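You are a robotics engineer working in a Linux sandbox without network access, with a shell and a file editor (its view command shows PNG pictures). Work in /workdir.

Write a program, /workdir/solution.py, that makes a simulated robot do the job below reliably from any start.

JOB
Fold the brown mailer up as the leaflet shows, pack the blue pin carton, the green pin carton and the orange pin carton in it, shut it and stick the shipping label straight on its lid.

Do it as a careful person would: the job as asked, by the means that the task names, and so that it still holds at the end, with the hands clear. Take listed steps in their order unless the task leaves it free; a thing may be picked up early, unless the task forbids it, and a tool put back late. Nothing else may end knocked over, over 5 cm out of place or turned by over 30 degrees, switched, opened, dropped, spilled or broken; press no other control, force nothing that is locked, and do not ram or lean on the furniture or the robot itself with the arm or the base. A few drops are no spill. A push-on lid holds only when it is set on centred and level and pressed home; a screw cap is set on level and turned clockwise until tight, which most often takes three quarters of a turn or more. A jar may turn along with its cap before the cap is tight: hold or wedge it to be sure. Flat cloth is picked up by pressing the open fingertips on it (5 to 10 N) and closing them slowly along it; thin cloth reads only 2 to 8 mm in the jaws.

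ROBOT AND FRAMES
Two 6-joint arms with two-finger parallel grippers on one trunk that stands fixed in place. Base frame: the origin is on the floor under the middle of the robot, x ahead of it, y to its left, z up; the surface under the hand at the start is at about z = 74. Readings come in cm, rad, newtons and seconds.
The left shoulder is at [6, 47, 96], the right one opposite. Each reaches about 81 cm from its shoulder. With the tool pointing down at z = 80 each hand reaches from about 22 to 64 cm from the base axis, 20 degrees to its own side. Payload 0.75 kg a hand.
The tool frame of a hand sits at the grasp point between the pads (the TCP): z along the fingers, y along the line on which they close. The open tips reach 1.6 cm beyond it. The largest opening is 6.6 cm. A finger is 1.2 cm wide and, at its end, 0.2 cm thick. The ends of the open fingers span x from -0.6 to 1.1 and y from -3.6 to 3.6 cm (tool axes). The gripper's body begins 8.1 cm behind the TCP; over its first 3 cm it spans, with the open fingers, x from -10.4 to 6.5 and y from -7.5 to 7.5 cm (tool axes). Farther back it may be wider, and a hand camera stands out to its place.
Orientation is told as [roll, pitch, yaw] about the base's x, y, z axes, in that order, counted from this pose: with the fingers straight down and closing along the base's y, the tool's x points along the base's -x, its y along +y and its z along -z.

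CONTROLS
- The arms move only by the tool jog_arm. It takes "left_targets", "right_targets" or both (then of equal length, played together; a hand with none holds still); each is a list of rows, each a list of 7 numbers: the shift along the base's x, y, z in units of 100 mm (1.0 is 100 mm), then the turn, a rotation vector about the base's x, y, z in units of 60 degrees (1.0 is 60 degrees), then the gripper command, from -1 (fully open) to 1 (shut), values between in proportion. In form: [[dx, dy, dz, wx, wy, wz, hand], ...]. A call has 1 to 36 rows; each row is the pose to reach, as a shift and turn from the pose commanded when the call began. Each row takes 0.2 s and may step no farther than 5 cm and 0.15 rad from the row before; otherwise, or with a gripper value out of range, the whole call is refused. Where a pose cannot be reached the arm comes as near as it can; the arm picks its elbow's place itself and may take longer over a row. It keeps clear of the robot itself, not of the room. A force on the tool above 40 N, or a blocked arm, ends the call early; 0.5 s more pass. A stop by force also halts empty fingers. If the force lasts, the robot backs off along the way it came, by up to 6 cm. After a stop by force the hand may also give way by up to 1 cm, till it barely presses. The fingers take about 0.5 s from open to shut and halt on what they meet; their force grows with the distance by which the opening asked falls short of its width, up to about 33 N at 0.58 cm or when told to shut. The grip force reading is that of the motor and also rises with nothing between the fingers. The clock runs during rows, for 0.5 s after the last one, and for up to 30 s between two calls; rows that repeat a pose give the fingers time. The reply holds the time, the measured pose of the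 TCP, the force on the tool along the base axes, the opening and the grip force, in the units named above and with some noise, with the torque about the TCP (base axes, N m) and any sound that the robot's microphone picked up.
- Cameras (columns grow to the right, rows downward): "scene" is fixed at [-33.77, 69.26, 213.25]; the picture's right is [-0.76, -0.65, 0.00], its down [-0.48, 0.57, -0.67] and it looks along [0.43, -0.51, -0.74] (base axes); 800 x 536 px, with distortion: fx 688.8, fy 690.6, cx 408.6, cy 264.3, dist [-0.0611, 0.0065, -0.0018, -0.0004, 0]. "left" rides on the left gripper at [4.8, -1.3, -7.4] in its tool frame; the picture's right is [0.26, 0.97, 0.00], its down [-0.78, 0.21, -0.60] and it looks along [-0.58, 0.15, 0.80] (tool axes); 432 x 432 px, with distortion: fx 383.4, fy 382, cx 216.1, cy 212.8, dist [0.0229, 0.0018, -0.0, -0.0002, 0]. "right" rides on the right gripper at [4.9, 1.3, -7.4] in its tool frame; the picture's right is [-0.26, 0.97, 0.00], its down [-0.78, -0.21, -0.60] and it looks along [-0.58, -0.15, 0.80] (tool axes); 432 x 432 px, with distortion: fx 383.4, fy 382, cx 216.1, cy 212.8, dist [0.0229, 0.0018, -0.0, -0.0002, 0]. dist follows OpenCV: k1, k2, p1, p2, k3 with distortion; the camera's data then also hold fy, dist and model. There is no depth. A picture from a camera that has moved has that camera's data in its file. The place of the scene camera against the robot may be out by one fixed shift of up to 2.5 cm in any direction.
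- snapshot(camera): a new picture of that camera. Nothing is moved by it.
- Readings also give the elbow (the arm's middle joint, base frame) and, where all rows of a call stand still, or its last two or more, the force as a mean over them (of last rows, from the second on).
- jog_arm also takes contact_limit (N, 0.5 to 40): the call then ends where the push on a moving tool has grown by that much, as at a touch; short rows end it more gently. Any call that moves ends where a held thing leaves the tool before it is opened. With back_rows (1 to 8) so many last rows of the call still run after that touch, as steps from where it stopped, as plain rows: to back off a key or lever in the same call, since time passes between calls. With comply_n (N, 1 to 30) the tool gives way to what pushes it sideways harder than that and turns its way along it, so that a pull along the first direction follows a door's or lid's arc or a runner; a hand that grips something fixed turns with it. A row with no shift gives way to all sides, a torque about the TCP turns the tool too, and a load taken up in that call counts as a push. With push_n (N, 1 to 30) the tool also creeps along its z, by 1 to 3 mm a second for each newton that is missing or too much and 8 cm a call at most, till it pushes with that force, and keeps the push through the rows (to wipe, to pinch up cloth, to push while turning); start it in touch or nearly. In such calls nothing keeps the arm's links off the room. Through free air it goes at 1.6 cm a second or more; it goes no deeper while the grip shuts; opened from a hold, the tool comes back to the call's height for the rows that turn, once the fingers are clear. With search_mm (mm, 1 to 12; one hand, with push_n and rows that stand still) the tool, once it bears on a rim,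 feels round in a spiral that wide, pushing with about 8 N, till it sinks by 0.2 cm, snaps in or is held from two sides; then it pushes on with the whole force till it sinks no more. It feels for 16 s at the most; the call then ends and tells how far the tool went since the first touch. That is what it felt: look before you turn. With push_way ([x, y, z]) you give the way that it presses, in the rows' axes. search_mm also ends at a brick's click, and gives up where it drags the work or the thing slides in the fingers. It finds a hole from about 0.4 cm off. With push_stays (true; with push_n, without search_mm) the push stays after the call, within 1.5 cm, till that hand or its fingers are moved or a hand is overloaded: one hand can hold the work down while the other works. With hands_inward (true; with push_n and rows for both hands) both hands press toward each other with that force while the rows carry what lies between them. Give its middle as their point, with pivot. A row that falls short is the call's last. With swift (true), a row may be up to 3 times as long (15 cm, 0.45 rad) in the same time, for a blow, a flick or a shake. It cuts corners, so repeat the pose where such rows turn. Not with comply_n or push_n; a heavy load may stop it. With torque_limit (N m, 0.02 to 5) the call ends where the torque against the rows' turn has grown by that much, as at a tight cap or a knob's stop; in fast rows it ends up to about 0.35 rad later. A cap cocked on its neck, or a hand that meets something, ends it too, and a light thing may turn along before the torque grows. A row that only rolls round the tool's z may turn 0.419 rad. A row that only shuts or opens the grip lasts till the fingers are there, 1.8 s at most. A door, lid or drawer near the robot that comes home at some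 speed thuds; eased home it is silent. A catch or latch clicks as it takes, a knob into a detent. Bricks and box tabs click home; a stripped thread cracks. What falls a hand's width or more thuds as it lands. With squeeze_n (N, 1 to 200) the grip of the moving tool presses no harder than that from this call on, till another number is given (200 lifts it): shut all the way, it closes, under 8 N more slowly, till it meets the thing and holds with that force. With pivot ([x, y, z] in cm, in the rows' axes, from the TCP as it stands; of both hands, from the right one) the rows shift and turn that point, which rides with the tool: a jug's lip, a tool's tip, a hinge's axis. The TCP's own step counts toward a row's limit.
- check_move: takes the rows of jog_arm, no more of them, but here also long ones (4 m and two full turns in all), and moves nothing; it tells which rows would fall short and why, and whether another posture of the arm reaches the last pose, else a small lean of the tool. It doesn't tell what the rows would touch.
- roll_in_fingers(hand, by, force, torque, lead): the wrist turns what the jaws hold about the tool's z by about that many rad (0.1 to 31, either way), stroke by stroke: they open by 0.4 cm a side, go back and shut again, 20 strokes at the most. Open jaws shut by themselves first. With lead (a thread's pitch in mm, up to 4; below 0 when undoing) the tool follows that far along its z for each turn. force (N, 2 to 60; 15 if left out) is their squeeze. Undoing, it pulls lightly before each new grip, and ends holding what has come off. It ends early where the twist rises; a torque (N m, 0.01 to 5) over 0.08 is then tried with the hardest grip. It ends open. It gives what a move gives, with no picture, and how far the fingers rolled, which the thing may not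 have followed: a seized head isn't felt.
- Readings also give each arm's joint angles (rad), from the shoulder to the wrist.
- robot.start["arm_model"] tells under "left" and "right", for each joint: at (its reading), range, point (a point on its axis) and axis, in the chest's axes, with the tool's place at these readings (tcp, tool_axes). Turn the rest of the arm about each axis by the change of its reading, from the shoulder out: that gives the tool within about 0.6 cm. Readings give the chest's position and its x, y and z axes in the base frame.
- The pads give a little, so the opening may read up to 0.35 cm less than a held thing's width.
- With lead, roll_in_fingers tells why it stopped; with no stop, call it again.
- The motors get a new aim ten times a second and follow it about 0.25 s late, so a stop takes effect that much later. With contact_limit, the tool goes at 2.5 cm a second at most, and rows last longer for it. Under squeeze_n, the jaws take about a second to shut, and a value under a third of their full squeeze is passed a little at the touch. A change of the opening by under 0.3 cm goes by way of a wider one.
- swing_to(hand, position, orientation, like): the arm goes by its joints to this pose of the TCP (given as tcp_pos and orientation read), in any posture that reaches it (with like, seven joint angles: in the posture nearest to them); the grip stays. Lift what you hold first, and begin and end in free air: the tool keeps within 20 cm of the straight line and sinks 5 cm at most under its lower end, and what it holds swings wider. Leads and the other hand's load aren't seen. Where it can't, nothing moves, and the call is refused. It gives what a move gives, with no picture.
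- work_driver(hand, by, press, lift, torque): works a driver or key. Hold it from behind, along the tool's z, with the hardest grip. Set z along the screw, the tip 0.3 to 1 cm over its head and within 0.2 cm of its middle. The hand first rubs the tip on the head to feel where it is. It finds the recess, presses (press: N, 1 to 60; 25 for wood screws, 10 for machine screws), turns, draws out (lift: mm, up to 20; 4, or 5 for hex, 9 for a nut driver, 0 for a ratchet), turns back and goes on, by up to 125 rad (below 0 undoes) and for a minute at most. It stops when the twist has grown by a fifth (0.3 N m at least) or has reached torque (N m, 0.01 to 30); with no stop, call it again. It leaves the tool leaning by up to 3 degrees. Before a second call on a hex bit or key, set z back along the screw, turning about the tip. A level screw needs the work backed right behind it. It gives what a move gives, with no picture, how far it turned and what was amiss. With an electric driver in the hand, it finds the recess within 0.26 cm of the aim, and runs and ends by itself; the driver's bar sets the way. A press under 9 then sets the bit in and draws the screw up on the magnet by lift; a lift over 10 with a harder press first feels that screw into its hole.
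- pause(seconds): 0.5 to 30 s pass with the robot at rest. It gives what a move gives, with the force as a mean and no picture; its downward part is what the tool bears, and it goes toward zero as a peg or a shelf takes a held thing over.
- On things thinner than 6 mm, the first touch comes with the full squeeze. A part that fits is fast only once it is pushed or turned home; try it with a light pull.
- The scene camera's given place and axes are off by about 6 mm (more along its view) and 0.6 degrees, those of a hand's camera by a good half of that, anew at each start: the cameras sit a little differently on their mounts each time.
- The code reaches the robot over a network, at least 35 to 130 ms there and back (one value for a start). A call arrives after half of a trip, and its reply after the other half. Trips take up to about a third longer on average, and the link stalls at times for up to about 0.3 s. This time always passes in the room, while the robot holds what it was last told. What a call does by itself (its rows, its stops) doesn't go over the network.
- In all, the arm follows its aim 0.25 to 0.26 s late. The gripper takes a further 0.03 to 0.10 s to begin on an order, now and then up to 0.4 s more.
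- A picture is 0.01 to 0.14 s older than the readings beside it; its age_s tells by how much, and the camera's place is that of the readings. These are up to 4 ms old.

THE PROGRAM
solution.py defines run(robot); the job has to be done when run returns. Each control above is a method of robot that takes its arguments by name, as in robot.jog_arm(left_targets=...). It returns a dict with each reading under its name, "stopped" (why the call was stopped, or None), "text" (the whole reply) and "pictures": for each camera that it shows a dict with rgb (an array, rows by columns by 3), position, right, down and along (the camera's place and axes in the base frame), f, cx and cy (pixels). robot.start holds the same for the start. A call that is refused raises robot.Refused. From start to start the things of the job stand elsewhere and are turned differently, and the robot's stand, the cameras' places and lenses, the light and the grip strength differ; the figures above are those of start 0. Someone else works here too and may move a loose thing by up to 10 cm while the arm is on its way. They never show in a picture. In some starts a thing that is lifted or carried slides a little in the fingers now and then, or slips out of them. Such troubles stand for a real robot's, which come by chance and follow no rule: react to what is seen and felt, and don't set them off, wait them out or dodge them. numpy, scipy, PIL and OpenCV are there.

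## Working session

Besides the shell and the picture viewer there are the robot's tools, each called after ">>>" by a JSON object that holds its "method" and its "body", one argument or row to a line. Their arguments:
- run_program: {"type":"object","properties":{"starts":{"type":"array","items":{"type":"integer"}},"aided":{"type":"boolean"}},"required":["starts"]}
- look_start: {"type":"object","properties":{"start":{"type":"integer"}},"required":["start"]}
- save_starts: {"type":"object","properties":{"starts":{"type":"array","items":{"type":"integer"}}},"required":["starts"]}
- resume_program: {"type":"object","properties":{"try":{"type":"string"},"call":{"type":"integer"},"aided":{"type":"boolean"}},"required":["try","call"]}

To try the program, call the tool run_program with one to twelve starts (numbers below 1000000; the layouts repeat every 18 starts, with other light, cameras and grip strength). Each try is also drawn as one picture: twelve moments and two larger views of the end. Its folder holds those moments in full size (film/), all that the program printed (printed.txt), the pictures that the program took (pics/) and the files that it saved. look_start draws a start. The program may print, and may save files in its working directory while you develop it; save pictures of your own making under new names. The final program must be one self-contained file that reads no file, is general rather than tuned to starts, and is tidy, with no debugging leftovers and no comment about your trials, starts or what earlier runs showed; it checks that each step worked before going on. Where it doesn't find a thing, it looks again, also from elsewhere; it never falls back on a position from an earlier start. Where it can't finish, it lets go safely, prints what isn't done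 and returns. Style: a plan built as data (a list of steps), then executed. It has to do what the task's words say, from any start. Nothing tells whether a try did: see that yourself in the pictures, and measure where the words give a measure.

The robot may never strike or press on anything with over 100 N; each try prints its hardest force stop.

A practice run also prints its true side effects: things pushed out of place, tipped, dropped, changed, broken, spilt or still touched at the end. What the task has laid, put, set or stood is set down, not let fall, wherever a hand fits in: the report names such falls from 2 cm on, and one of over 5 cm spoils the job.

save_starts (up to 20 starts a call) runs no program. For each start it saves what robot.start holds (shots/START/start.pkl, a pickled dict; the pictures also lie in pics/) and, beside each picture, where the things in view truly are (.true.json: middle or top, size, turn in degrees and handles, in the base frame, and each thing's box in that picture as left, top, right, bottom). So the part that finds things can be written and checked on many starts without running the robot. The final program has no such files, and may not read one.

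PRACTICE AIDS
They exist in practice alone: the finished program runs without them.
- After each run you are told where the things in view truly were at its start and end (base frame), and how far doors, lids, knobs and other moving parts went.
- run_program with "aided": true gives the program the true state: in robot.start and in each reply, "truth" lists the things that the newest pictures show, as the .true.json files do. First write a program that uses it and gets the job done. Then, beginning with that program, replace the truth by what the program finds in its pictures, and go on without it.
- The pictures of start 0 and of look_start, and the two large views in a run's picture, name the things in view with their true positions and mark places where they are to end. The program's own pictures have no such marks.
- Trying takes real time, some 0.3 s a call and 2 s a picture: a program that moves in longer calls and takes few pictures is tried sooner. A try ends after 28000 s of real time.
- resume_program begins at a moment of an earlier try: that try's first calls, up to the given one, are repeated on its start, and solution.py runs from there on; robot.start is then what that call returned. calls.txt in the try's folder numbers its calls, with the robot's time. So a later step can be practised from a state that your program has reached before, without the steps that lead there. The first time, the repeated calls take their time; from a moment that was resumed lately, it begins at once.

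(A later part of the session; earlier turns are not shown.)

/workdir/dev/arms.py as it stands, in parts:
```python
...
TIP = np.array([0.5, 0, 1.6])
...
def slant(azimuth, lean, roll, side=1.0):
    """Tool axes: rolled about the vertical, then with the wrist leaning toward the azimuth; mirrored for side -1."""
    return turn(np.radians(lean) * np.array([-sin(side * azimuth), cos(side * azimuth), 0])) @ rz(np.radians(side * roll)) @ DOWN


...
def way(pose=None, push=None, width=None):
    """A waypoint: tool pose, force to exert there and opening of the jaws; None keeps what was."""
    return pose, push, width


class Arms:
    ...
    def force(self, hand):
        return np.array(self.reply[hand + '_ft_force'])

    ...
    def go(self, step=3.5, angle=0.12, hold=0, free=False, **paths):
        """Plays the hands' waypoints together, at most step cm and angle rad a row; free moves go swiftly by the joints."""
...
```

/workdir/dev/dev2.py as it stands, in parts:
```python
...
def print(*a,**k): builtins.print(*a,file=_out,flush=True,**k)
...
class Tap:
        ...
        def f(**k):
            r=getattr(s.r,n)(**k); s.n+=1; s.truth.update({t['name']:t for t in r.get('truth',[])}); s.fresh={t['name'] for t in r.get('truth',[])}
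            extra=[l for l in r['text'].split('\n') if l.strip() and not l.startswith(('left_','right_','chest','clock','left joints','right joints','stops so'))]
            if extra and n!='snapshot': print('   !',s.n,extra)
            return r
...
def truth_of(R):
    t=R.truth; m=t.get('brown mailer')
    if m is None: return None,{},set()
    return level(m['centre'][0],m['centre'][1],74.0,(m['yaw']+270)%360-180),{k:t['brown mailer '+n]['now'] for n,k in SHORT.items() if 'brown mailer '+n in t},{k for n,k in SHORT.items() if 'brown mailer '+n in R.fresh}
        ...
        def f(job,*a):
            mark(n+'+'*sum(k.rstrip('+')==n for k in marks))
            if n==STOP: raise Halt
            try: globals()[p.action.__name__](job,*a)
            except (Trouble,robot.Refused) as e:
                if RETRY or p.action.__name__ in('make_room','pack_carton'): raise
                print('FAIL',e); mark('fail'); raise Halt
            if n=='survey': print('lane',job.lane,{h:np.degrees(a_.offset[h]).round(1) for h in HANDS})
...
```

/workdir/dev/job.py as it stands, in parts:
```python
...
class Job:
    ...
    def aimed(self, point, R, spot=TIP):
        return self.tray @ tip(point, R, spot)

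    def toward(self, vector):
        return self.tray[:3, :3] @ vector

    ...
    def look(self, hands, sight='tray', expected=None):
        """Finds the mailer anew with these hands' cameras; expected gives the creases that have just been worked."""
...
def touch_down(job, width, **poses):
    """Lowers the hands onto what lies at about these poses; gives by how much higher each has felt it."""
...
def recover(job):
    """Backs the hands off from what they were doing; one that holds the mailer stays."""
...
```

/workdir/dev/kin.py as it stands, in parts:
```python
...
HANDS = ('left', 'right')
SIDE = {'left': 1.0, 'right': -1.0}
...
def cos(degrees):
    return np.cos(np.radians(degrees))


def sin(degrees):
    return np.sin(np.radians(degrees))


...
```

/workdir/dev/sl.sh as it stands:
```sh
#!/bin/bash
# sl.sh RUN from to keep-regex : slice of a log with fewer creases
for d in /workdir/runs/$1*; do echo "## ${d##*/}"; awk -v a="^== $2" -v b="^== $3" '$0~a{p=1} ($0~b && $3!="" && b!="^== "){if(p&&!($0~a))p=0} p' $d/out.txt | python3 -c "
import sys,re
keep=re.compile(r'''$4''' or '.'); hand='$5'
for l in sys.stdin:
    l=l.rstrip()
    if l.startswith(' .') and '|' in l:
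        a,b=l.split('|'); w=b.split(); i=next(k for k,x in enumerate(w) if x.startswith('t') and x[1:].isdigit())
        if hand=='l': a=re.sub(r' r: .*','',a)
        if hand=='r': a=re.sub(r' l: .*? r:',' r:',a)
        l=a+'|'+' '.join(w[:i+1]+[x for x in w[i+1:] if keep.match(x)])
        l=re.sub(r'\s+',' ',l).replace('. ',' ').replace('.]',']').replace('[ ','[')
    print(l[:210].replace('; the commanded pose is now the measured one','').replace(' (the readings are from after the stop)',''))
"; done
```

View /workdir/runs/086_start13/film.png

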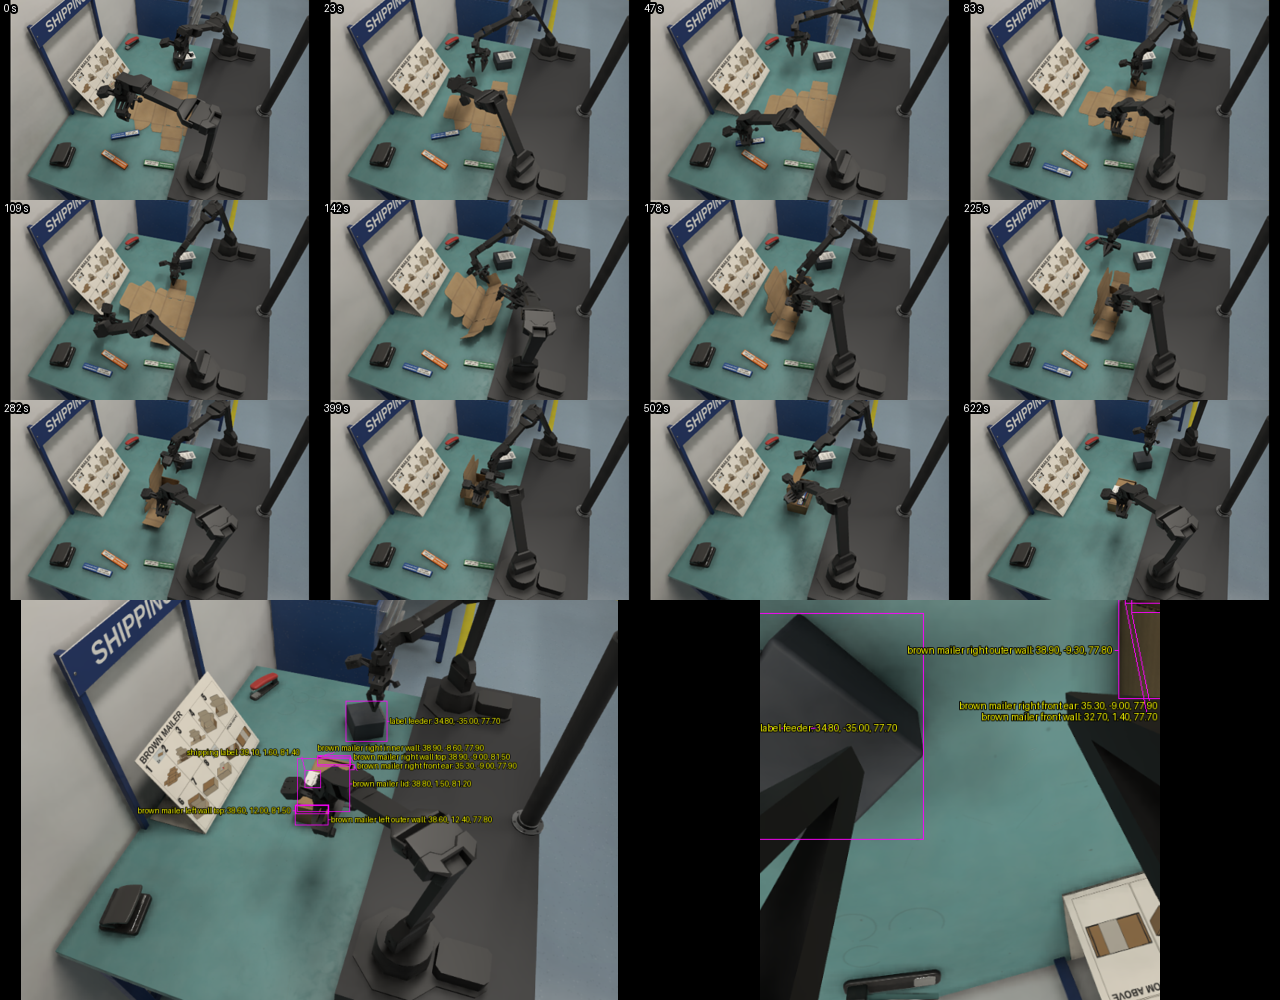

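```bash
cd /workdir/dev; for r in 086_start5 086_start14 086_start16 086_start1/ 086_start10; do ./sl.sh ${r%/} squeeze_flaps start_back 'Li|Ri|Lo|Ro|Lt|Rt' | awk '/^##/{n++} n<2' | grep -E '^##|squeeze_flaps:|^==.*squeeze|touch_down|LOOK' | awk '/touch_down/{t=$0; next} t{print t; t=""} {print}' | cut -c1-150 | head -19; done
```

```text
## 086_start5
== squeeze_flaps call 59 t 63.6
 .[60] squeeze_flaps:334 l: e[-0.1 -0 -0.1] F[-0 -0 1] w6.59 r: e[0 0.1 -0.1] F[1 1 1] w6.59 |[32.3 7.4] y3 t0
 .[67] touch_down:109 r: e[-0.2 0 0.3] F[-7 -7 14] w6.59 |[32.3 7.4] y3 t0
 .[68] squeeze_flaps:337 l: e[0.1 0.2 -0 ] F[-4 16 1] w6.62 r: e[-0.2 0.5 0.1] F[2 -13 0] w6.62 |[32.3 7.6] y3 t0
 .[69] squeeze_flaps:341 l: e[-0.7 -2.2 0.3] F[-1 0 -2] w6.59 r: e[-2 2.7 0.4] F[-0 -0 -3] w6.59 |[32.2 7 ] y3 t0
 .[70] squeeze_flaps:343 l: e[0 -0.1 -0 ] F[-0 0 -3] w6.59 r: e[-0.4 0.2 -0.4] F[-1 -1 -2] w6.59 |[32.2 7 ] y3 t0
 .[71] squeeze_flaps:343 l: e[-0 0.1 -0.2] F[-2 2 -0] w6.59 r: e[-0.3 -0.2 -0.4] F[-2 -4 0] w6.59 |[32.2 7 ] y3 t0
 .[72] squeeze_flaps:344 l: e[0.2 0.1 0 ] F[0 0 -2] w6.59 r: e[-0.1 -0.1 -0.3] F[-0 -1 -3] w6.59 |[32.2 7 ] y3 t0
LOOK 2 [75] lr ok=True flaw=0.028 m=384 sh=0.95 e[-0.37  0.11] y-0.4
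LOOK 3 [80] lr ok=True flaw=0.007 m=310 sh=0.95 e[-0.44  0.1 ] y-0.3
 .[88] touch_down:109 r: e[0 0 0.3] F[-3 -7 8] w4.0 |[32.3 7 ] y3 t0
LOOK 4 [94] lr ok=True flaw=0.009 m=302 sh=0.94 e[-0.5  0.1] y0.1
== squeeze_flaps+ call 94 t 100.8
 .[95] squeeze_flaps:334 l: e[-0 0.2 -0.1] F[1 0 2] w6.59 r: e[0 0.1 0.1] F[1 1 1] w6.59 |[32.2 8.5] y1 t0
 .[102] touch_down:109 r: e[0.1 0.2 0.3] F[-3 -5 11] w6.59 |[32.2 8.5] y1 t0
 .[103] squeeze_flaps:337 l: e[0 0 0] F[1 -0 2] w6.59 r: e[0 0 0] F[-0 -1 -1] w6.59 |[32 9.1] y0 t0
LOOK 5 [108] lr ok=True flaw=0.008 m=302 sh=0.94 e[-0.44  0.11] y-0.3
== squeeze_flaps++ call 108 t 114.8
## 086_start14
== squeeze_flaps call 60 t 64.7
 .[61] squeeze_flaps:334 l: e[-0.1 -0 -0 ] F[1 0 1] w6.57 r: e[-0.1 0 -0 ] F[-1 0 2] w6.6 |[32.4 0.7] y-1 t0
 .[67] touch_down:109 r: e[-0.1 0 0.1] F[-6 -5 14] w6.6 |[32.4 0.7] y-1 t0
 .[68] squeeze_flaps:337 l: e[-0.1 -0.5 0 ] F[1 13 1] w6.6 r: e[0.1 -0.2 -0.1] F[-1 -15 0] w6.6 |[32.5 0.2] y0 t0
 .[69] squeeze_flaps:341 l: e[-0.3 -0.2 -0.3] F[-0 16 -2] w6.6 r: e[-0.3 0 -0.3] F[-1 -18 -1] w6.6 |[32.2 0.5] y-1 t0 Lt=5 Li=6 Rt=6 Ri=6
 .[70] squeeze_flaps:343 l: e[-1.5 -1.4 -0.8] F[1 1 -3] w6.57 r: e[-1.6 1.2 -0.7] F[-0 0 -3] w6.6 |[32.3 1.2] y-1 t0
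 .[71] squeeze_flaps:343 l: e[-0.3 0 -0.4] F[-2 2 1] w6.57 r: e[-0.3 -0.2 -0.5] F[-2 -2 0] w6.6 |[32.3 1.2] y-1 t0
 .[72] squeeze_flaps:344 l: e[0.1 -0 -0.2] F[0 0 -1] w6.57 r: e[-0 -0 -0.2] F[-1 0 -2] w6.6 |[32.3 1.2] y-1 t0
LOOK 2 [75] lr ok=True flaw=0.019 m=381 sh=0.92 e[-0.2  -0.23] y0.3 Li=-0+4
LOOK 3 [80] lr ok=True flaw=0.001 m=309 sh=0.94 e[-0.27 -0.33] y0.3 Li=-0+4
== squeeze_flaps+ call 80 t 87.7
 .[81] squeeze_flaps:334 l: e[-0 0.1 -0 ] F[0 -1 2] w6.57 r: e[-0 -0.1 -0.2] F[0 1 1] w6.6 |[32.3 1.2] y-1 t0
 .[87] touch_down:109 r: e[0.1 0 0.1] F[-2 -1 6] w6.57 |[32.3 1.2] y-1 t0
 .[88] squeeze_flaps:337 l: e[-0.2 -0.5 0 ] F[0 13 1] w6.6 r: e[-0.1 -0.2 0 ] F[-2 -15 3] w6.6 |[32.3 0.6] y0 t0
 .[89] squeeze_flaps:341 l: e[-0.2 -0.2 -0.2] F[0 15 -0] w6.6 r: e[-0.4 -0 -0.5] F[-1 -17 -1] w6.6 |[32.2 0.9] y-1 t0 Lt=6 Li=7 Rt=5 Ri=6
 .[90] squeeze_flaps:343 l: e[-1.6 -1.4 -0.8] F[0 0 -3] w6.57 r: e[-1.6 1.2 -0.7] F[-0 -1 -3] w6.6 |[32.2 1.3] y-1 t0
 .[91] squeeze_flaps:343 l: e[-0.3 -0 -0.4] F[-2 2 1] w6.57 r: e[-0.3 -0.2 -0.5] F[-2 -3 1] w6.6 |[32.2 1.3] y-1 t0
 .[92] squeeze_flaps:344 l: e[-0 0.1 -0.1] F[1 -1 -3] w6.57 r: e[-0.1 -0.1 -0.2] F[1 -0 -1] w6.6 |[32.2 1.3] y-1 t0
## 086_start16
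== squeeze_flaps call 58 t 61.7
 .[59] squeeze_flaps:334 l: e[-0.1 0.1 -0.3] F[0 0 1] w6.55 r: e[-0.1 -0.1 0.1] F[1 1 2] w6.55 |[32.3 1.9] y0 t0
 .[65] touch_down:109 r: e[0.1 -0.1 0.2] F[-8 -9 18] w6.61 |[32.3 1.9] y0 t0
 .[66] squeeze_flaps:337 l: e[-0.1 0.3 -0.1] F[-3 17 4] w6.61 r: e[-0.4 0.6 -0 ] F[1 -12 -1] w6.61 |[32.3 2.3] y-1 t0
 .[67] squeeze_flaps:341 l: e[-0.2 0 -0.3] F[-0 18 -0] w6.61 r: e[-0.2 0.2 -0.2] F[1 -16 -0] w6.61 |[32.3 1.9] y0 t0 Lt=6 Li=7 Rt=6 Ri=7
 .[68] squeeze_flaps:343 l: e[-1.6 -1.4 -0.8] F[0 1 -3] w6.55 r: e[-1.6 1.3 -0.8] F[0 -0 -2] w6.55 |[32.3 0.9] y0 t0
 .[69] squeeze_flaps:343 l: e[-0.3 0.2 -0.5] F[-2 4 1] w6.55 r: e[-0.3 -0 -0.5] F[-2 -3 1] w6.55 |[32.3 0.9] y0 t0
 .[70] squeeze_flaps:344 l: e[-0 0.1 -0.2] F[-1 -1 -3] w6.55 r: e[0 0 -0.2] F[0 0 -1] w6.55 |[32.3 0.9] y0 t0
LOOK 2 [73] lr ok=True flaw=0.015 m=363 sh=0.93 e[ 0.05 -0.29] y-0.1
LOOK 3 [78] lr ok=True flaw=0.001 m=294 sh=0.95 e[-0.04 -0.29] y-0.0
 .[84] touch_down:109 l: e[-0 -0.1 0.2] F[-4 3 6] w3.97 r: e[0 -0 0.1] F[-2 -5 7] w3.94 |[32.3 0.8] y0 t0
LOOK 4 [90] lr ok=True flaw=0.001 m=297 sh=0.95 e[-0.03 -0.31] y-0.9
== squeeze_flaps+ call 90 t 97.4
 .[91] squeeze_flaps:334 l: e[0.1 0 -0 ] F[1 -0 1] w6.55 r: e[0 -0 0.1] F[0 0 1] w6.61 |[32.1 2.2] y1 t0
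 .[96] touch_down:109 r: e[0.1 0 -0 ] F[-3 -4 8] w6.61 |[32.1 2.2] y1 t0
 .[97] squeeze_flaps:337 l: e[-0 0.2 -0 ] F[-3 17 3] w6.61 r: e[-0.1 0.5 0.2] F[0 -13 2] w6.61 |[32.4 2.5] y0 t0
 .[98] squeeze_flaps:341 l: e[-0.2 -0.1 -0.3] F[-0 19 -1] w6.61 r: e[-0.1 0.1 -0.4] F[1 -17 -0] w6.61 |[32.3 2.1] y0 t0 Lt=6 Li=7 Rt=4 Ri=5
 .[99] squeeze_flaps:343 l: e[-0.2 0.2 -0.4] F[0 14 7] w6.61 r: e[-0.1 -0.4 -0.6] F[0 -13 7] w6.61 |[32.3 2.1] y0 t0 Lt=9 Li=34 Rt=11 Ri=28
## 086_start1
== squeeze_flaps call 85 t 90.0
 .[86] squeeze_flaps:334 l: e[-0.1 0 -0.1] F[2 -1 1] w6.59 r: e[-0 -0.2 -0 ] F[0 1 2] w6.59 |[32.1 1.4] y-1 t0
 .[93] touch_down:109 l: e[-0.1 0.1 0.2] F[-7 6 14] w6.59 |[32.1 1.4] y-1 t0
 .[94] squeeze_flaps:337 l: e[0.1 0.1 -0.1] F[-1 15 2] w6.59 r: e[-0.1 0.4 0 ] F[-0 -13 -0] w6.59 |[32.2 1.6] y-1 t0
 .[95] squeeze_flaps:341 l: e[-0.2 -0.1 -0.2] F[2 17 0] w6.62 r: e[-0.1 0.2 -0.1] F[1 -16 -0] w6.62 |[32.1 1.4] y-1 t0 Lt=6 Li=7 Rt=6 Ri=7
 .[96] squeeze_flaps:343 l: e[-1.7 -1.4 -0.8] F[-1 -0 -2] w6.59 r: e[-1.3 1.3 -0.5] F[0 -0 -2] w6.59 |[32 1] y-1 t0
 .[97] squeeze_flaps:343 l: e[-0.4 0.1 -0.4] F[-2 3 0] w6.59 r: e[-0.1 -0.1 -0.2] F[-2 -2 -0] w6.59 |[32 1] y-1 t0
 .[98] squeeze_flaps:344 l: e[-0.1 0.1 -0.1] F[-1 -0 -2] w6.59 r: e[0.2 -0.1 0 ] F[-1 -1 -2] w6.59 |[32 1] y-1 t0
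LOOK 3 [101] lr ok=True flaw=0.019 m=373 sh=0.92 e[ 0.21 -0.03] y-0.1
LOOK 4 [106] lr ok=True flaw=0.001 m=312 sh=0.95 e[ 0.13 -0.06] y-0.1
== squeeze_flaps+ call 106 t 114.3
 .[107] squeeze_flaps:334 l: e[-0 -0 -0] F[1 -0 2] w6.59 r: e[0 -0.2 -0.3] F[0 0 1] w6.59 |[32 1] y-1 t0
 .[114] touch_down:109 l: e[0.1 0 0.2] F[-5 5 12] w6.56 r: e[0 0 0.3] F[-7 -8 17] w6.59 |[32 1] y-1 t0
 .[115] squeeze_flaps:337 l: e[-0 0 -0.1] F[-3 16 1] w6.59 r: e[-0 0.4 -0 ] F[-0 -13 0] w6.59 |[32.1 1.2] y-1 t0
 .[116] squeeze_flaps:341 l: e[-0.1 -0.2 -0.3] F[0 16 -1] w6.59 r: e[-0 0.2 -0 ] F[0 -16 -0] w6.59 |[32 1] y-1 t0 Lt=5 Li=6 Rt=6 Ri=7
 .[117] squeeze_flaps:343 l: e[-0.2 0.2 -0.4] F[1 13 8] w6.59 r: e[-0.1 -0 -0.2] F[3 -11 6] w6.59 |[32 1] y-1 t0 Lt=9 Li=33 Rt=11 Ri=34
 .[118] squeeze_flaps:343 l: e[-0.2 0.8 -0.5] F[-3 8 12] w6.59 r: e[-0 -0.9 -0.6] F[-2 -7 7] w6.59 |[32 1] y-1 t0 Lt=2 Li=66 Rt=7 Ri=61
 .[119] squeeze_flaps:344 l: e[-0.2 0.1 -0.3] F[0 -0 -2] w6.59 r: e[0 -0.2 -0.1] F[-0 -1 -2] w6.59 |[32 0.8] y-1 t0 Li=31 Ri=27
## 086_start10
== squeeze_flaps call 68 t 76.6
 .[69] squeeze_flaps:334 l: e[-0.2 -0.1 -0 ] F[0 -0 0] w6.6 r: e[0 0.1 -0.2] F[1 -1 2] w6.6 |[32.4 0.5] y2 t0
 .[74] touch_down:109 l: e[-0 0 0.1] F[-6 5 10] w6.6 r: e[0.1 -0 0.1] F[-2 -4 9] w6.6 |[32.4 0.5] y2 t0
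 .[75] squeeze_flaps:337 l: e[-0.1 -0.4 0.1] F[0 13 2] w6.6 r: e[0.1 -0.3 -0 ] F[-2 -15 -0] w6.6 |[32.5 0.2] y2 t0
 .[76] squeeze_flaps:341 l: e[-0.8 -2 0.4] F[-1 -0 -2] w6.6 r: e[-1.4 2.4 0.1] F[-2 1 -2] w6.6 |[32.3 1.2] y2 t0
 .[77] squeeze_flaps:343 l: e[-0.2 -0.2 -0.1] F[1 0 -2] w6.6 r: e[-0.5 0.3 -0.5] F[-0 -1 -4] w6.6 |[32.3 1.2] y2 t0
 .[78] squeeze_flaps:343 l: e[-0.3 0.2 -0.3] F[-2 4 1] w6.6 r: e[-0.4 -0.1 -0.5] F[-3 -2 0] w6.6 |[32.3 1.2] y2 t0
 .[79] squeeze_flaps:344 l: e[0.1 0 -0.1] F[-1 -1 -1] w6.6 r: e[-0 -0.3 -0.2] F[-1 0 -3] w6.6 |[32.3 1.2] y2 t0
LOOK 2 [82] lr ok=True flaw=0.021 m=366 sh=0.92 e[-0.12  0.2 ] y0.4 Ri=1+5
LOOK 3 [87] lr ok=True flaw=0.001 m=309 sh=0.95 e[-0.2   0.19] y0.4
== squeeze_flaps+ call 87 t 98.9
 .[88] squeeze_flaps:334 l: e[0.1 -0.2 -0.1] F[0 -0 1] w6.6 r: e[0.1 0 0.1] F[-1 0 3] w6.6 |[32.3 1.2] y2 t0
 .[95] touch_down:109 l: e[0.1 0.1 0.4] F[-3 4 16] w6.56 |[32.3 1.2] y2 t0
 .[96] squeeze_flaps:337 l: e[-0.6 -1.5 0.4] F[-0 -0 -1] w6.6 r: e[-1.2 1.8 0.2] F[-2 -2 -1] w6.6 |[32.3 3.2] y0 t0
 .[97] squeeze_flaps:340 l: e[0 0 0.1] F[0 -1 2] w6.6 r: e[0.1 0 0.1] F[1 0 2] w6.6 |[32.3 3.2] y0 t0
 .[98] squeeze_flaps:337 l: e[-0.6 -1.5 0.3] F[-0 2 -0] w6.6 r: e[-1.1 1.8 0.3] F[-3 -1 1] w6.6 |[32.5 3.2] y-1 t0
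 .[99] squeeze_flaps:340 l: e[-0.1 0.1 0.1] F[-0 0 1] w6.6 r: e[0 -0 -0.1] F[0 1 2] w6.6 |[32.5 3.2] y-1 t0
 .[100] squeeze_flaps:337 l: e[0 0 0] F[0 -1 -0] w6.6 r: e[0 0 0] F[1 2 -0] w6.58 |[33 1.4] y-1 t0
```

```bash
cd /workdir/dev; cat > e2.py <<'EOF'
def squeeze_flaps(job):
    arms = job.arms
    for trial in range(12):
        kind = 'BCDEFA'[trial % 6]
        lean0, lean1, dig = {'A': (20, 20, 0), 'B': (20, 20, 12), 'C': (8, 20, 10), 'D': (8, 26, 10), 'E': (14, 20, 14), 'F': (8, 22, 4)}[kind]
        floor = dict.fromkeys(HANDS, 0.0)
        def finger(hand, a, out=0.0, up=0.0, thrust=0.0, down=0.0, lean=lean0):
            s = SIDE[hand]
            point = [0.5, s * (18.72 + 7.27 * cos(a) + out), 7.27 * sin(a) + up + floor[hand]]
            return way(job.aimed(point, slant(90, lean, 0, s), TIP + [0, s * 3.3, 0]), job.toward([0, -s * thrust * cos(a), -thrust * sin(a) - down]), 6.6)
        def firm():
            return round((arms.force('left') - arms.force('right')) @ job.toward(V))
        try:
            floor.update(touch_down(job, 6.6, **{h: finger(h, 0, 0.9)[0] for h in HANDS}))
            arms.go(step=0.35, hold=1, **{h: [finger(h, 0, 0.9, down=3.5), finger(h, 0, -0.2, thrust=3, down=3.5), finger(h, 0, thrust=11, down=4)] for h in HANDS})
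            r = [firm()]
            if dig:
                arms.go(hold=2, **{h: finger(h, 0, thrust=11, down=dig) for h in HANDS})
                r.append((round(arms.force('left')[2]), round(arms.force('right')[2])))
            arms.go(step=0.4, **{h: [finger(h, 0, thrust=15, down=2), finger(h, 0, up=0.1, thrust=16, down=0, lean=lean1), finger(h, 12, thrust=19, down=-1, lean=lean1)] for h in HANDS})
            r.append(firm()); f = truth_of(job.robot)[1]; r.append([round(f[h + ' top'] + f[h + ' inner']) for h in HANDS])
            arms.go(hold=12, left=way(), right=way())
            r.append(firm()); f = truth_of(job.robot)[1]; r.append([round(f[h + ' top'] + f[h + ' inner']) for h in HANDS])
            print('TRIAL', kind, r)
            arms.go(step=1, **{h: [finger(h, 0, up=0.3, thrust=3, lean=lean1), finger(h, 0, 2, 0.5), finger(h, 0, 2, 4)] for h in HANDS})
        except Trouble as e:
            print('TRIAL', kind, e); recover(job)
        job.look(HANDS, 'flaps')
EOF
python3 mk2.py override retry % start_back + e2.py
```

```text
(no output)
```

>>> {"method": "run_program", "body": {
  "starts": [5,14,16],
  "aided": true
}}

```text
start 5: the program ran to its end; ended at 307 s after 234 calls; force stops 0; side effects: none; picture: runs/087_start5/film.png
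truly, at the start (base frame, cm): brown mailer middle [30.0, -4.6, 74.1], turned -74.0 degrees; blue pin carton middle [40.6, 30.5, 74.8], turned -8.0 degrees; brown mailer inside top [30.4, -4.5, 74.3], turned -74.0 degrees; green pin carton middle [33.8, 37.0, 74.8], turned 3.0 degrees; orange pin carton middle [42.5, 49.4, 74.8], turned -54.0 degrees; shipping label middle [45.7, -34.4, 81.5], turned -85.0 degrees; brown mailer front wall middle [21.1, -7.1, 74.1], turned to -0.0 degrees (shut 90.0, open 0.0); brown mailer back wall middle [39.0, -2.1, 74.1], turned to -0.0 degrees (shut 90.0, open 0.0); brown mailer left lid wing middle [44.4, 12.3, 74.1], turned to 0.0 degrees (shut 90.0, open 0.0); brown mailer right outer wall middle [33.9, -18.6, 74.1], turned to -0.0 degrees (shut 90.0, open 0.0); brown mailer right front ear middle [24.7, -19.6, 74.1], turned to -0.0 degrees (shut 90.0, open 0.0); brown mailer left outer wall middle [26.1, 9.4, 74.1], turned to -0.0 degrees (shut 90.0, open 0.0); brown mailer right back ear middle [42.3, -14.7, 74.1], turned to 0.0 degrees (shut 90.0, open 0.0); brown mailer right wall top middle [35.0, -22.4, 74.1], turned to 0.0 degrees (shut 90.0, open 0.0); brown mailer left back ear middle [35.3, 10.4, 74.1], turned to 0.0 degrees (shut 90.0, open 0.0); brown mailer left wall top middle [25.0, 13.2, 74.1], turned to 0.0 degrees (shut 90.0, open 0.0)
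truly, at the end (base frame, cm): brown mailer middle [31.9, 8.7, 74.1], turned -88.0 degrees; blue pin carton middle [56.0, 46.6, 74.8], turned -30.0 degrees; brown mailer inside top [32.3, 8.7, 74.3], turned -88.0 degrees; green pin carton middle [32.4, 41.7, 74.8], turned 0.0 degrees; orange pin carton middle [42.5, 49.4, 74.8], turned -54.0 degrees; shipping label middle [45.7, -34.4, 81.5], turned -85.0 degrees; brown mailer right inner wall middle [32.5, -13.7, 74.4], turned to 1.1 degrees (shut 90.0, open 0.0); brown mailer left inner wall middle [31.2, 31.1, 74.5], turned to 2.5 degrees (shut 90.0, open 0.0); brown mailer right wall top middle [32.4, -9.8, 74.2], turned to 1.0 degrees (shut 90.0, open 0.0); brown mailer left wall top middle [31.3, 27.2, 74.2], turned to 1.6 degrees (shut 90.0, open 0.0); brown mailer right outer wall middle [32.3, -5.8, 74.2], turned to 0.5 degrees (shut 90.0, open 0.0); brown mailer left outer wall middle [31.5, 23.2, 74.2], turned to 0.4 degrees (shut 90.0, open 0.0); brown mailer right front ear middle [23.1, -4.6, 74.2], turned to 0.2 degrees (shut 90.0, open 0.0); brown mailer left front ear middle [22.3, 21.5, 74.2], turned to 0.2 degrees (shut 90.0, open 0.0); brown mailer left back ear middle [40.7, 22.0, 74.2], turned to 0.2 degrees (shut 90.0, open 0.0); brown mailer right back ear middle [41.4, -4.0, 74.2], turned to 0.3 degrees (shut 90.0, open 0.0)
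truly, parts that move: brown mailer front wall turns from 90 (shut) to 0 (open) degrees: -0 at the start, -0 to -0 on the way, -0 at the end; brown mailer back wall turns from 90 (shut) to 0 (open) degrees: -0 at the start, -0 to -0 on the way, -0 at the end; brown mailer left lid wing turns from 90 (shut) to 0 (open) degrees: 0 at the start, 0 to 0.1 on the way, 0.1 at the end; brown mailer right outer wall turns from 90 (shut) to 0 (open) degrees: -0 at the start, -0 to 3.6 on the way, 0.5 at the end; brown mailer right front ear turns from 90 (shut) to 0 (open) degrees: -0 at the start, -0 to 0.2 on the way, 0.2 at the end; brown mailer left outer wall turns from 90 (shut) to 0 (open) degrees: -0 at the start, -0 to 0.5 on the way, 0.4 at the end; brown mailer right back ear turns from 90 (shut) to 0 (open) degrees: 0 at the start, 0 to 0.3 on the way, 0.3 at the end; brown mailer right wall top turns from 90 (shut) to 0 (open) degrees: 0 at the start, 0 to 9.1 on the way, 1 at the end

start 14: the program ran to its end; ended at 312 s after 237 calls; force stops 0; side effects: none; picture: runs/087_start14/film.png
truly, at the start (base frame, cm): brown mailer middle [31.5, -7.7, 74.1], turned -93.0 degrees; blue pin carton middle [52.9, 21.5, 74.8], turned 41.0 degrees; brown mailer inside top [31.9, -7.7, 74.3], turned -93.0 degrees; green pin carton middle [35.3, 27.9, 74.8], turned 5.0 degrees; orange pin carton middle [33.8, 42.5, 74.8], turned -49.0 degrees; shipping label middle [54.0, -44.8, 81.5], turned -108.0 degrees; brown mailer back wall middle [40.8, -8.1, 74.1], turned to -0.0 degrees (shut 90.0, open 0.0); brown mailer right outer wall middle [30.7, -22.1, 74.1], turned to -0.0 degrees (shut 90.0, open 0.0); brown mailer right back ear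 middle [39.9, -21.1, 74.1], turned to 0.0 degrees (shut 90.0, open 0.0); brown mailer front wall middle [22.2, -7.2, 74.1], turned to -0.0 degrees (shut 90.0, open 0.0); brown mailer left inner wall middle [32.6, 14.7, 74.1], turned to 0.0 degrees (shut 90.0, open 0.0); brown mailer right wall top middle [30.5, -26.1, 74.1], turned to 0.0 degrees (shut 90.0, open 0.0); brown mailer right front ear middle [21.6, -20.2, 74.1], turned to -0.0 degrees (shut 90.0, open 0.0); brown mailer left wall top middle [32.4, 10.8, 74.1], turned to 0.0 degrees (shut 90.0, open 0.0); brown mailer left outer wall middle [32.2, 6.8, 74.1], turned to -0.0 degrees (shut 90.0, open 0.0); brown mailer right inner wall middle [30.3, -30.0, 74.1], turned to 0.0 degrees (shut 90.0, open 0.0)
truly, at the end (base frame, cm): brown mailer middle [33.4, 0.5, 74.1], turned -86.0 degrees; blue pin carton middle [51.8, 44.6, 74.8], turned 30.0 degrees; brown mailer inside top [33.8, 0.5, 74.3], turned -86.0 degrees; green pin carton middle [49.7, 34.6, 74.8], turned 0.0 degrees; orange pin carton middle [33.8, 42.5, 74.8], turned -49.0 degrees; shipping label middle [54.0, -44.8, 81.5], turned -108.0 degrees; brown mailer left inner wall middle [31.9, 22.9, 74.4], turned to 1.1 degrees (shut 90.0, open 0.0); brown mailer right inner wall middle [34.9, -21.8, 74.4], turned to 1.1 degrees (shut 90.0, open 0.0); brown mailer left wall top middle [32.2, 19.0, 74.2], turned to 1.1 degrees (shut 90.0, open 0.0); brown mailer right wall top middle [34.7, -17.9, 74.2], turned to 1.0 degrees (shut 90.0, open 0.0); brown mailer left outer wall middle [32.5, 15.0, 74.2], turned to 0.4 degrees (shut 90.0, open 0.0); brown mailer right outer wall middle [34.4, -13.9, 74.2], turned to 0.5 degrees (shut 90.0, open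 0.0); brown mailer right front ear middle [25.2, -13.1, 74.2], turned to 0.4 degrees (shut 90.0, open 0.0); brown mailer left front ear middle [23.4, 12.9, 74.2], turned to 0.2 degrees (shut 90.0, open 0.0); brown mailer left back ear middle [41.7, 14.1, 74.2], turned to 0.3 degrees (shut 90.0, open 0.0); brown mailer right back ear middle [43.4, -11.9, 74.2], turned to 0.5 degrees (shut 90.0, open 0.0)
truly, parts that move: brown mailer back wall turns from 90 (shut) to 0 (open) degrees: -0 at the start, -0 to -0 on the way, -0 at the end; brown mailer right outer wall turns from 90 (shut) to 0 (open) degrees: -0 at the start, -0 to 10.4 on the way, 0.5 at the end; brown mailer right back ear turns from 90 (shut) to 0 (open) degrees: 0 at the start, 0 to 0.6 on the way, 0.5 at the end; brown mailer front wall turns from 90 (shut) to 0 (open) degrees: -0 at the start, -0 to -0 on the way, -0 at the end; brown mailer left inner wall turns from 90 (shut) to 0 (open) degrees: 0 at the start, 0 to 10.2 on the way, 1.1 at the end; brown mailer right wall top turns from 90 (shut) to 0 (open) degrees: 0 at the start, 0 to 8.2 on the way, 1 at the end; brown mailer right front ear turns from 90 (shut) to 0 (open) degrees: -0 at the start, -0 to 0.4 on the way, 0.4 at the end; brown mailer left wall top turns from 90 (shut) to 0 (open) degrees: 0 at the start, 0 to 10.5 on the way, 1.1 at the end

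start 16: the program ran to its end; ended at 296 s after 225 calls; force stops 0; side effects: none; picture: runs/087_start16/film.png
truly, at the start (base frame, cm): brown mailer middle [32.1, -2.0, 74.1], turned -96.0 degrees; blue pin carton middle [48.9, 25.5, 74.8], turned -17.0 degrees; brown mailer inside top [32.5, -2.0, 74.3], turned -96.0 degrees; green pin carton middle [46.5, 33.0, 74.8], turned 6.0 degrees; orange pin carton middle [60.3, 40.0, 74.8], turned 111.0 degrees; shipping label middle [48.9, -43.1, 81.5], turned -59.0 degrees; brown mailer left wall top middle [34.1, 16.4, 74.1], turned to 0.0 degrees (shut 90.0, open 0.0); brown mailer left outer wall middle [33.7, 12.4, 74.1], turned to -0.0 degrees (shut 90.0, open 0.0); brown mailer left inner wall middle [34.5, 20.3, 74.1], turned to 0.0 degrees (shut 90.0, open 0.0); brown mailer left front ear middle [24.4, 11.9, 74.1], turned to -0.0 degrees (shut 90.0, open 0.0); brown mailer right outer wall middle [30.6, -16.4, 74.1], turned to -0.0 degrees (shut 90.0, open 0.0); brown mailer right front ear middle [21.6, -13.9, 74.1], turned to -0.0 degrees (shut 90.0, open 0.0); brown mailer front wall middle [22.9, -1.0, 74.1], turned to -0.0 degrees (shut 90.0, open 0.0); brown mailer left back ear middle [42.6, 10.0, 74.1], turned to 0.0 degrees (shut 90.0, open 0.0); brown mailer right wall top middle [30.1, -20.4, 74.1], turned to 0.0 degrees (shut 90.0, open 0.0); brown mailer right back ear middle [39.8, -15.9, 74.1], turned to 0.0 degrees (shut 90.0, open 0.0)
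truly, at the end (base frame, cm): brown mailer middle [34.6, 1.4, 74.1], turned -91.0 degrees; blue pin carton middle [43.4, 46.6, 74.8], turned 0.0 degrees; brown mailer inside top [35.0, 1.4, 74.3], turned -91.0 degrees; green pin carton middle [45.4, 38.7, 74.8], turned 1.0 degrees; orange pin carton middle [60.3, 40.0, 74.8], turned 111.0 degrees; shipping label middle [48.9, -43.1, 81.5], turned -59.0 degrees; brown mailer left inner wall middle [35.2, 23.8, 74.4], turned to 1.1 degrees (shut 90.0, open 0.0); brown mailer right inner wall middle [34.1, -21.0, 74.4], turned to 1.1 degrees (shut 90.0, open 0.0); brown mailer left wall top middle [35.1, 19.9, 74.2], turned to 1.1 degrees (shut 90.0, open 0.0); brown mailer right wall top middle [34.2, -17.1, 74.2], turned to 1.0 degrees (shut 90.0, open 0.0); brown mailer left outer wall middle [35.0, 15.9, 74.2], turned to 0.5 degrees (shut 90.0, open 0.0); brown mailer right outer wall middle [34.3, -13.1, 74.2], turned to 0.5 degrees (shut 90.0, open 0.0); brown mailer left front ear middle [25.8, 14.6, 74.2], turned to 0.1 degrees (shut 90.0, open 0.0); brown mailer right front ear middle [25.2, -11.4, 74.2], turned to 0.2 degrees (shut 90.0, open 0.0); brown mailer left back ear middle [44.1, 14.2, 74.2], turned to 0.1 degrees (shut 90.0, open 0.0); brown mailer right back ear middle [43.5, -11.8, 74.2], turned to 0.2 degrees (shut 90.0, open 0.0)
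truly, parts that move: brown mailer left wall top turns from 90 (shut) to 0 (open) degrees: 0 at the start, 0 to 6.2 on the way, 1.1 at the end; brown mailer left outer wall turns from 90 (shut) to 0 (open) degrees: -0 at the start, -0 to 0.6 on the way, 0.5 at the end; brown mailer left inner wall turns from 90 (shut) to 0 (open) degrees: 0 at the start, 0 to 7.4 on the way, 1.1 at the end; brown mailer left front ear turns from 90 (shut) to 0 (open) degrees: -0 at the start, -0 to 0.1 on the way, 0.1 at the end; brown mailer right outer wall turns from 90 (shut) to 0 (open) degrees: -0 at the start, -0 to 0.6 on the way, 0.5 at the end; brown mailer right front ear turns from 90 (shut) to 0 (open) degrees: -0 at the start, -0 to 0.2 on the way, 0.2 at the end; brown mailer front wall turns from 90 (shut) to 0 (open) degrees: -0 at the start, -0 to -0 on the way, -0 at the end; brown mailer left back ear turns from 90 (shut) to 0 (open) degrees: 0 at the start, 0 to 0.1 on the way, 0.1 at the end
```

```bash
cd /workdir/dev; grep -h -E 'TRIAL|CRASH' /workdir/runs/087_*/out.txt | sort -s -k2,2 | cut -c1-120
```

```text
TRIAL A [23, 34, [13, 11], 29, [13, 12]]
TRIAL A [21, 33, [13, 14], 27, [13, 14]]
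TRIAL A [25, 32, [13, 13], 35, [13, 13]]
TRIAL A [24, 34, [13, 12], 35, [14, 13]]
TRIAL A [20, 31, [15, 12], 32, [15, 13]]
TRIAL A [20, 29, [17, 12], 22, [17, 14]]
TRIAL B [24, (8, 24), 34, [11, 0], 34, [12, 1]]
TRIAL B [22, (6, 20), 33, [14, 11], 30, [16, 12]]
TRIAL B [24, (22, 12), 33, [10, 10], 38, [11, 11]]
TRIAL B [20, (14, 16), 32, [13, 12], 34, [14, 13]]
TRIAL B [24, (2, 16), 32, [13, 1], 32, [12, 10]]
TRIAL B [19, (2, 16), 30, [16, 11], 26, [16, 12]]
TRIAL C [21, (6, 18), 32, [12, 11], 33, [13, 12]]
TRIAL C [23, (11, 20), 32, [13, 11], 33, [14, 12]]
TRIAL C [24, (5, 20), 32, [13, 11], 31, [14, 12]]
TRIAL C [24, (21, 13), 32, [12, 12], 33, [12, 13]]
TRIAL C [25, (12, 13), 32, [14, 11], 32, [14, 12]]
TRIAL C [21, (8, 17), 29, [16, 11], 25, [16, 12]]
TRIAL D [23, (6, 23), 16, [15, 11], 5, [20, 10]]
TRIAL D [23, (3, 18), 13, [20, 12], 5, [16, 16]]
TRIAL D [23, (15, 15), 29, [12, 12], 32, [13, 13]]
TRIAL D [23, (19, 8), 30, [12, 13], 37, [13, 14]]
TRIAL D [24, (0, 17), 31, [14, 11], 19, [27, 14]]
TRIAL D [22, (-1, 17), 12, [26, 14], 13, [26, 18]]
TRIAL E [22, (13, 19), 34, [12, 11], 31, [14, 12]]
TRIAL E [20, (16, 23), 31, [12, 11], 34, [13, 12]]
TRIAL E [23, (18, 22), 32, [13, 12], 32, [13, 13]]
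TRIAL E [24, (24, 15), 32, [12, 13], 31, [13, 14]]
TRIAL E [26, (29, 15), 35, [13, 11], 28, [14, 12]]
TRIAL E [23, (6, 18), 30, [17, 12], 31, [17, 13]]
TRIAL F [24, (1, 14), 30, [12, 12], 33, [13, 12]]
TRIAL F [21, (0, 11), 34, [13, 11], 32, [13, 12]]
TRIAL F [24, (1, 13), 36, [12, 13], 33, [12, 13]]
TRIAL F [23, (4, 0), 33, [12, 13], 32, [13, 14]]
TRIAL F [20, (2, 2), 32, [14, 12], 31, [14, 12]]
TRIAL F [21, (-2, 4), 30, [16, 10], 22, [16, 12]]
```

```bash
cd /workdir/dev; ./sl.sh 087 squeeze_flaps "" 'Li|Ri|Lo|Ro|Lt|Rt' | grep -E '^##|squeeze_flaps:|TRIAL' | awk '/^##/{n=0} /TRIAL/{n++} n<2' | cut -c1-150
```

```text
## 087_start14
 .[68] squeeze_flaps:945 l: e[-0.3 -0.9 0 ] F[0 7 1] w6.6 r: e[0.1 -0.6 -0 ] F[-2 -17 11] w6.6 |[32.4 -0.1] y0 t0
 .[69] squeeze_flaps:948 l: e[-0.4 -0.8 -0 ] F[2 3 8] w6.57 r: e[0.2 -0.5 -0.1] F[-4 -20 24] w6.6 |[32.3 -0.1] y0 t0
 .[70] squeeze_flaps:950 l: e[-0.1 -0.3 -0.1] F[-1 17 -1] w6.6 r: e[-0.3 -0 -0.4] F[0 -17 -2] w6.6 |[32.3 0.5] y-1 t0 Lt=5 Li=6 Ro=4
 .[71] squeeze_flaps:952 l: e[-0.1 -0.3 -0.1] F[2 15 -0] w6.6 r: e[-0.3 -0 -0.4] F[-1 -18 -2] w6.6 |[32.2 0.5] y-1 t0 Lt=5 Li=6 Ro=4
TRIAL B [24, (8, 24), 34, [11, 0], 34, [12, 1]]
 .[72] squeeze_flaps:955 l: e[0.2 -0.1 0 ] F[0 -0 -3] w6.57 r: e[-0 -0.1 -0.2] F[-1 1 -2] w6.6 |[32.4 0.6] y-1 t0
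 .[82] squeeze_flaps:945 l: e[-0.3 -0.8 0 ] F[1 7 2] w6.6 r: e[0 -0.4 -0 ] F[-1 -14 7] w6.6 |[32.6 -0.1] y0 t0
 .[83] squeeze_flaps:948 l: e[-0.4 -0.7 -0.1] F[2 4 6] w6.6 r: e[0 -0.4 -0 ] F[-2 -17 18] w6.6 |[32.5 -0.1] y0 t0
 .[84] squeeze_flaps:950 l: e[-0.3 -0.3 -0.2] F[0 16 -0] w6.6 r: e[-0.2 0.1 -0.3] F[2 -16 -0] w6.6 |[32.4 0.4] y0 t0 Lt=6 Li=6 Rt=5 Ri=6
 .[85] squeeze_flaps:952 l: e[-0.3 -0.3 -0.2] F[-0 17 2] w6.6 r: e[-0.2 0.1 -0.2] F[0 -16 0] w6.6 |[32.4 0.4] y0 t0 Lt=6 Li=7 Rt=6 Ri=7
## 087_start16
 .[66] squeeze_flaps:945 l: e[0.1 0.6 -0.1] F[-2 17 11] w6.61 r: e[-0.6 0.9 0.1] F[-0 -7 2] w6.61 |[32.3 2.4] y-2 t0
 .[67] squeeze_flaps:948 l: e[0.2 0.5 -0.1] F[-3 18 22] w6.61 r: e[-0.5 0.7 -0 ] F[1 -4 12] w6.55 |[32.4 2.3] y-2 t0
 .[68] squeeze_flaps:950 l: e[-0.4 -0.1 -0.4] F[-1 17 -2] w6.61 r: e[-0.3 0.1 -0.2] F[1 -16 0] w6.61 |[32.2 1.7] y-1 t0 Lt=5 Li=6 Rt=5 Ri=6
 .[69] squeeze_flaps:952 l: e[-0.3 -0.1 -0.2] F[-2 18 -0] w6.61 r: e[-0.3 0.2 -0.1] F[-3 -20 1] w6.61 |[32.2 1.7] y-1 t0 Lt=5 Li=6 Rt=5 Ri=6
TRIAL B [24, (22, 12), 33, [10, 10], 38, [11, 11]]
 .[70] squeeze_flaps:955 l: e[0.1 0.2 -0.2] F[-0 0 -2] w6.55 r: e[-0 -0.1 -0.2] F[-1 -1 -3] w6.55 |[32.5 1.7] y-1 t0
 .[79] squeeze_flaps:945 l: e[-0.5 -0.8 -0.1] F[-0 9 0] w6.61 r: e[-0.1 -0.5 0 ] F[-2 -15 8] w6.61 |[32.6 1 ] y0 t0
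 .[80] squeeze_flaps:948 l: e[-0.5 -0.7 -0.1] F[3 3 5] w6.58 r: e[-0 -0.5 -0 ] F[-6 -19 20] w6.61 |[32.6 1.1] y0 t0
 .[81] squeeze_flaps:950 l: e[-0.3 -0.3 -0.2] F[1 16 -2] w6.61 r: e[-0.3 0.1 -0.3] F[1 -16 -1] w6.61 |[32.5 1.6] y-1 t0 Lt=6 Li=7 Rt=5 Ri=6
 .[82] squeeze_flaps:952 l: e[-0.3 -0.3 -0.2] F[2 14 1] w6.61 r: e[-0.3 0.2 -0.2] F[-1 -17 1] w6.61 |[32.6 1.7] y0 t0 Lt=6 Li=7 Rt=6 Ri=7
## 087_start5
 .[67] squeeze_flaps:945 l: e[0 -0.4 -0 ] F[-1 11 2] w6.59 r: e[-0.2 -0.1 -0.1] F[1 -13 2] w6.59 |[32.4 7.1] y3 t0
 .[68] squeeze_flaps:948 l: e[-0.2 -0.3 -0.1] F[1 4 2] w6.59 r: e[-0.2 -0.1 -0.1] F[-1 -12 16] w6.59 |[32.3 7.1] y3 t0
 .[69] squeeze_flaps:950 l: e[-0 -0.3 -0 ] F[-1 16 0] w6.62 r: e[-0.3 -0 -0.6] F[0 -16 -2] w6.62 |[32.3 7.2] y2 t0 Lt=6 Li=7 Ro=4
 .[70] squeeze_flaps:952 l: e[-0.1 -0.3 -0 ] F[0 15 1] w6.62 r: e[-0.3 0 -0.4] F[-1 -17 -0] w6.62 |[32.3 7.2] y3 t0 Lt=6 Li=7 Rt=5 Ri=5
TRIAL B [24, (2, 16), 32, [13, 1], 32, [12, 10]]
 .[71] squeeze_flaps:955 l: e[0.3 0.1 0.1] F[-1 -0 -2] w6.59 r: e[-0.1 -0.2 -0.3] F[-1 0 -3] w6.59 |[32.4 7.4] y3 t0
 .[82] squeeze_flaps:945 l: e[-0 -0.3 -0 ] F[-1 12 4] w6.59 r: e[-0.3 0 -0 ] F[0 -13 3] w6.59 |[32.4 7.2] y3 t0
 .[83] squeeze_flaps:948 l: e[0 -0.3 -0 ] F[2 6 12] w6.59 r: e[-0.3 0 -0 ] F[-4 -13 13] w6.59 |[32.4 7.2] y3 t0
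 .[84] squeeze_flaps:950 l: e[-0 -0.4 -0.1] F[-1 15 -1] w6.59 r: e[-0.3 0.1 -0.4] F[2 -16 0] w6.62 |[32.3 7.2] y3 t0 Lt=6 Li=7 Rt=5 Ri=6
 .[85] squeeze_flaps:952 l: e[-0.1 -0.4 0 ] F[1 15 0] w6.62 r: e[-0.3 0.2 -0.3] F[1 -17 0] w6.62 |[32.3 7.2] y3 t0 Lt=6 Li=8 Rt=5 Ri=6
```

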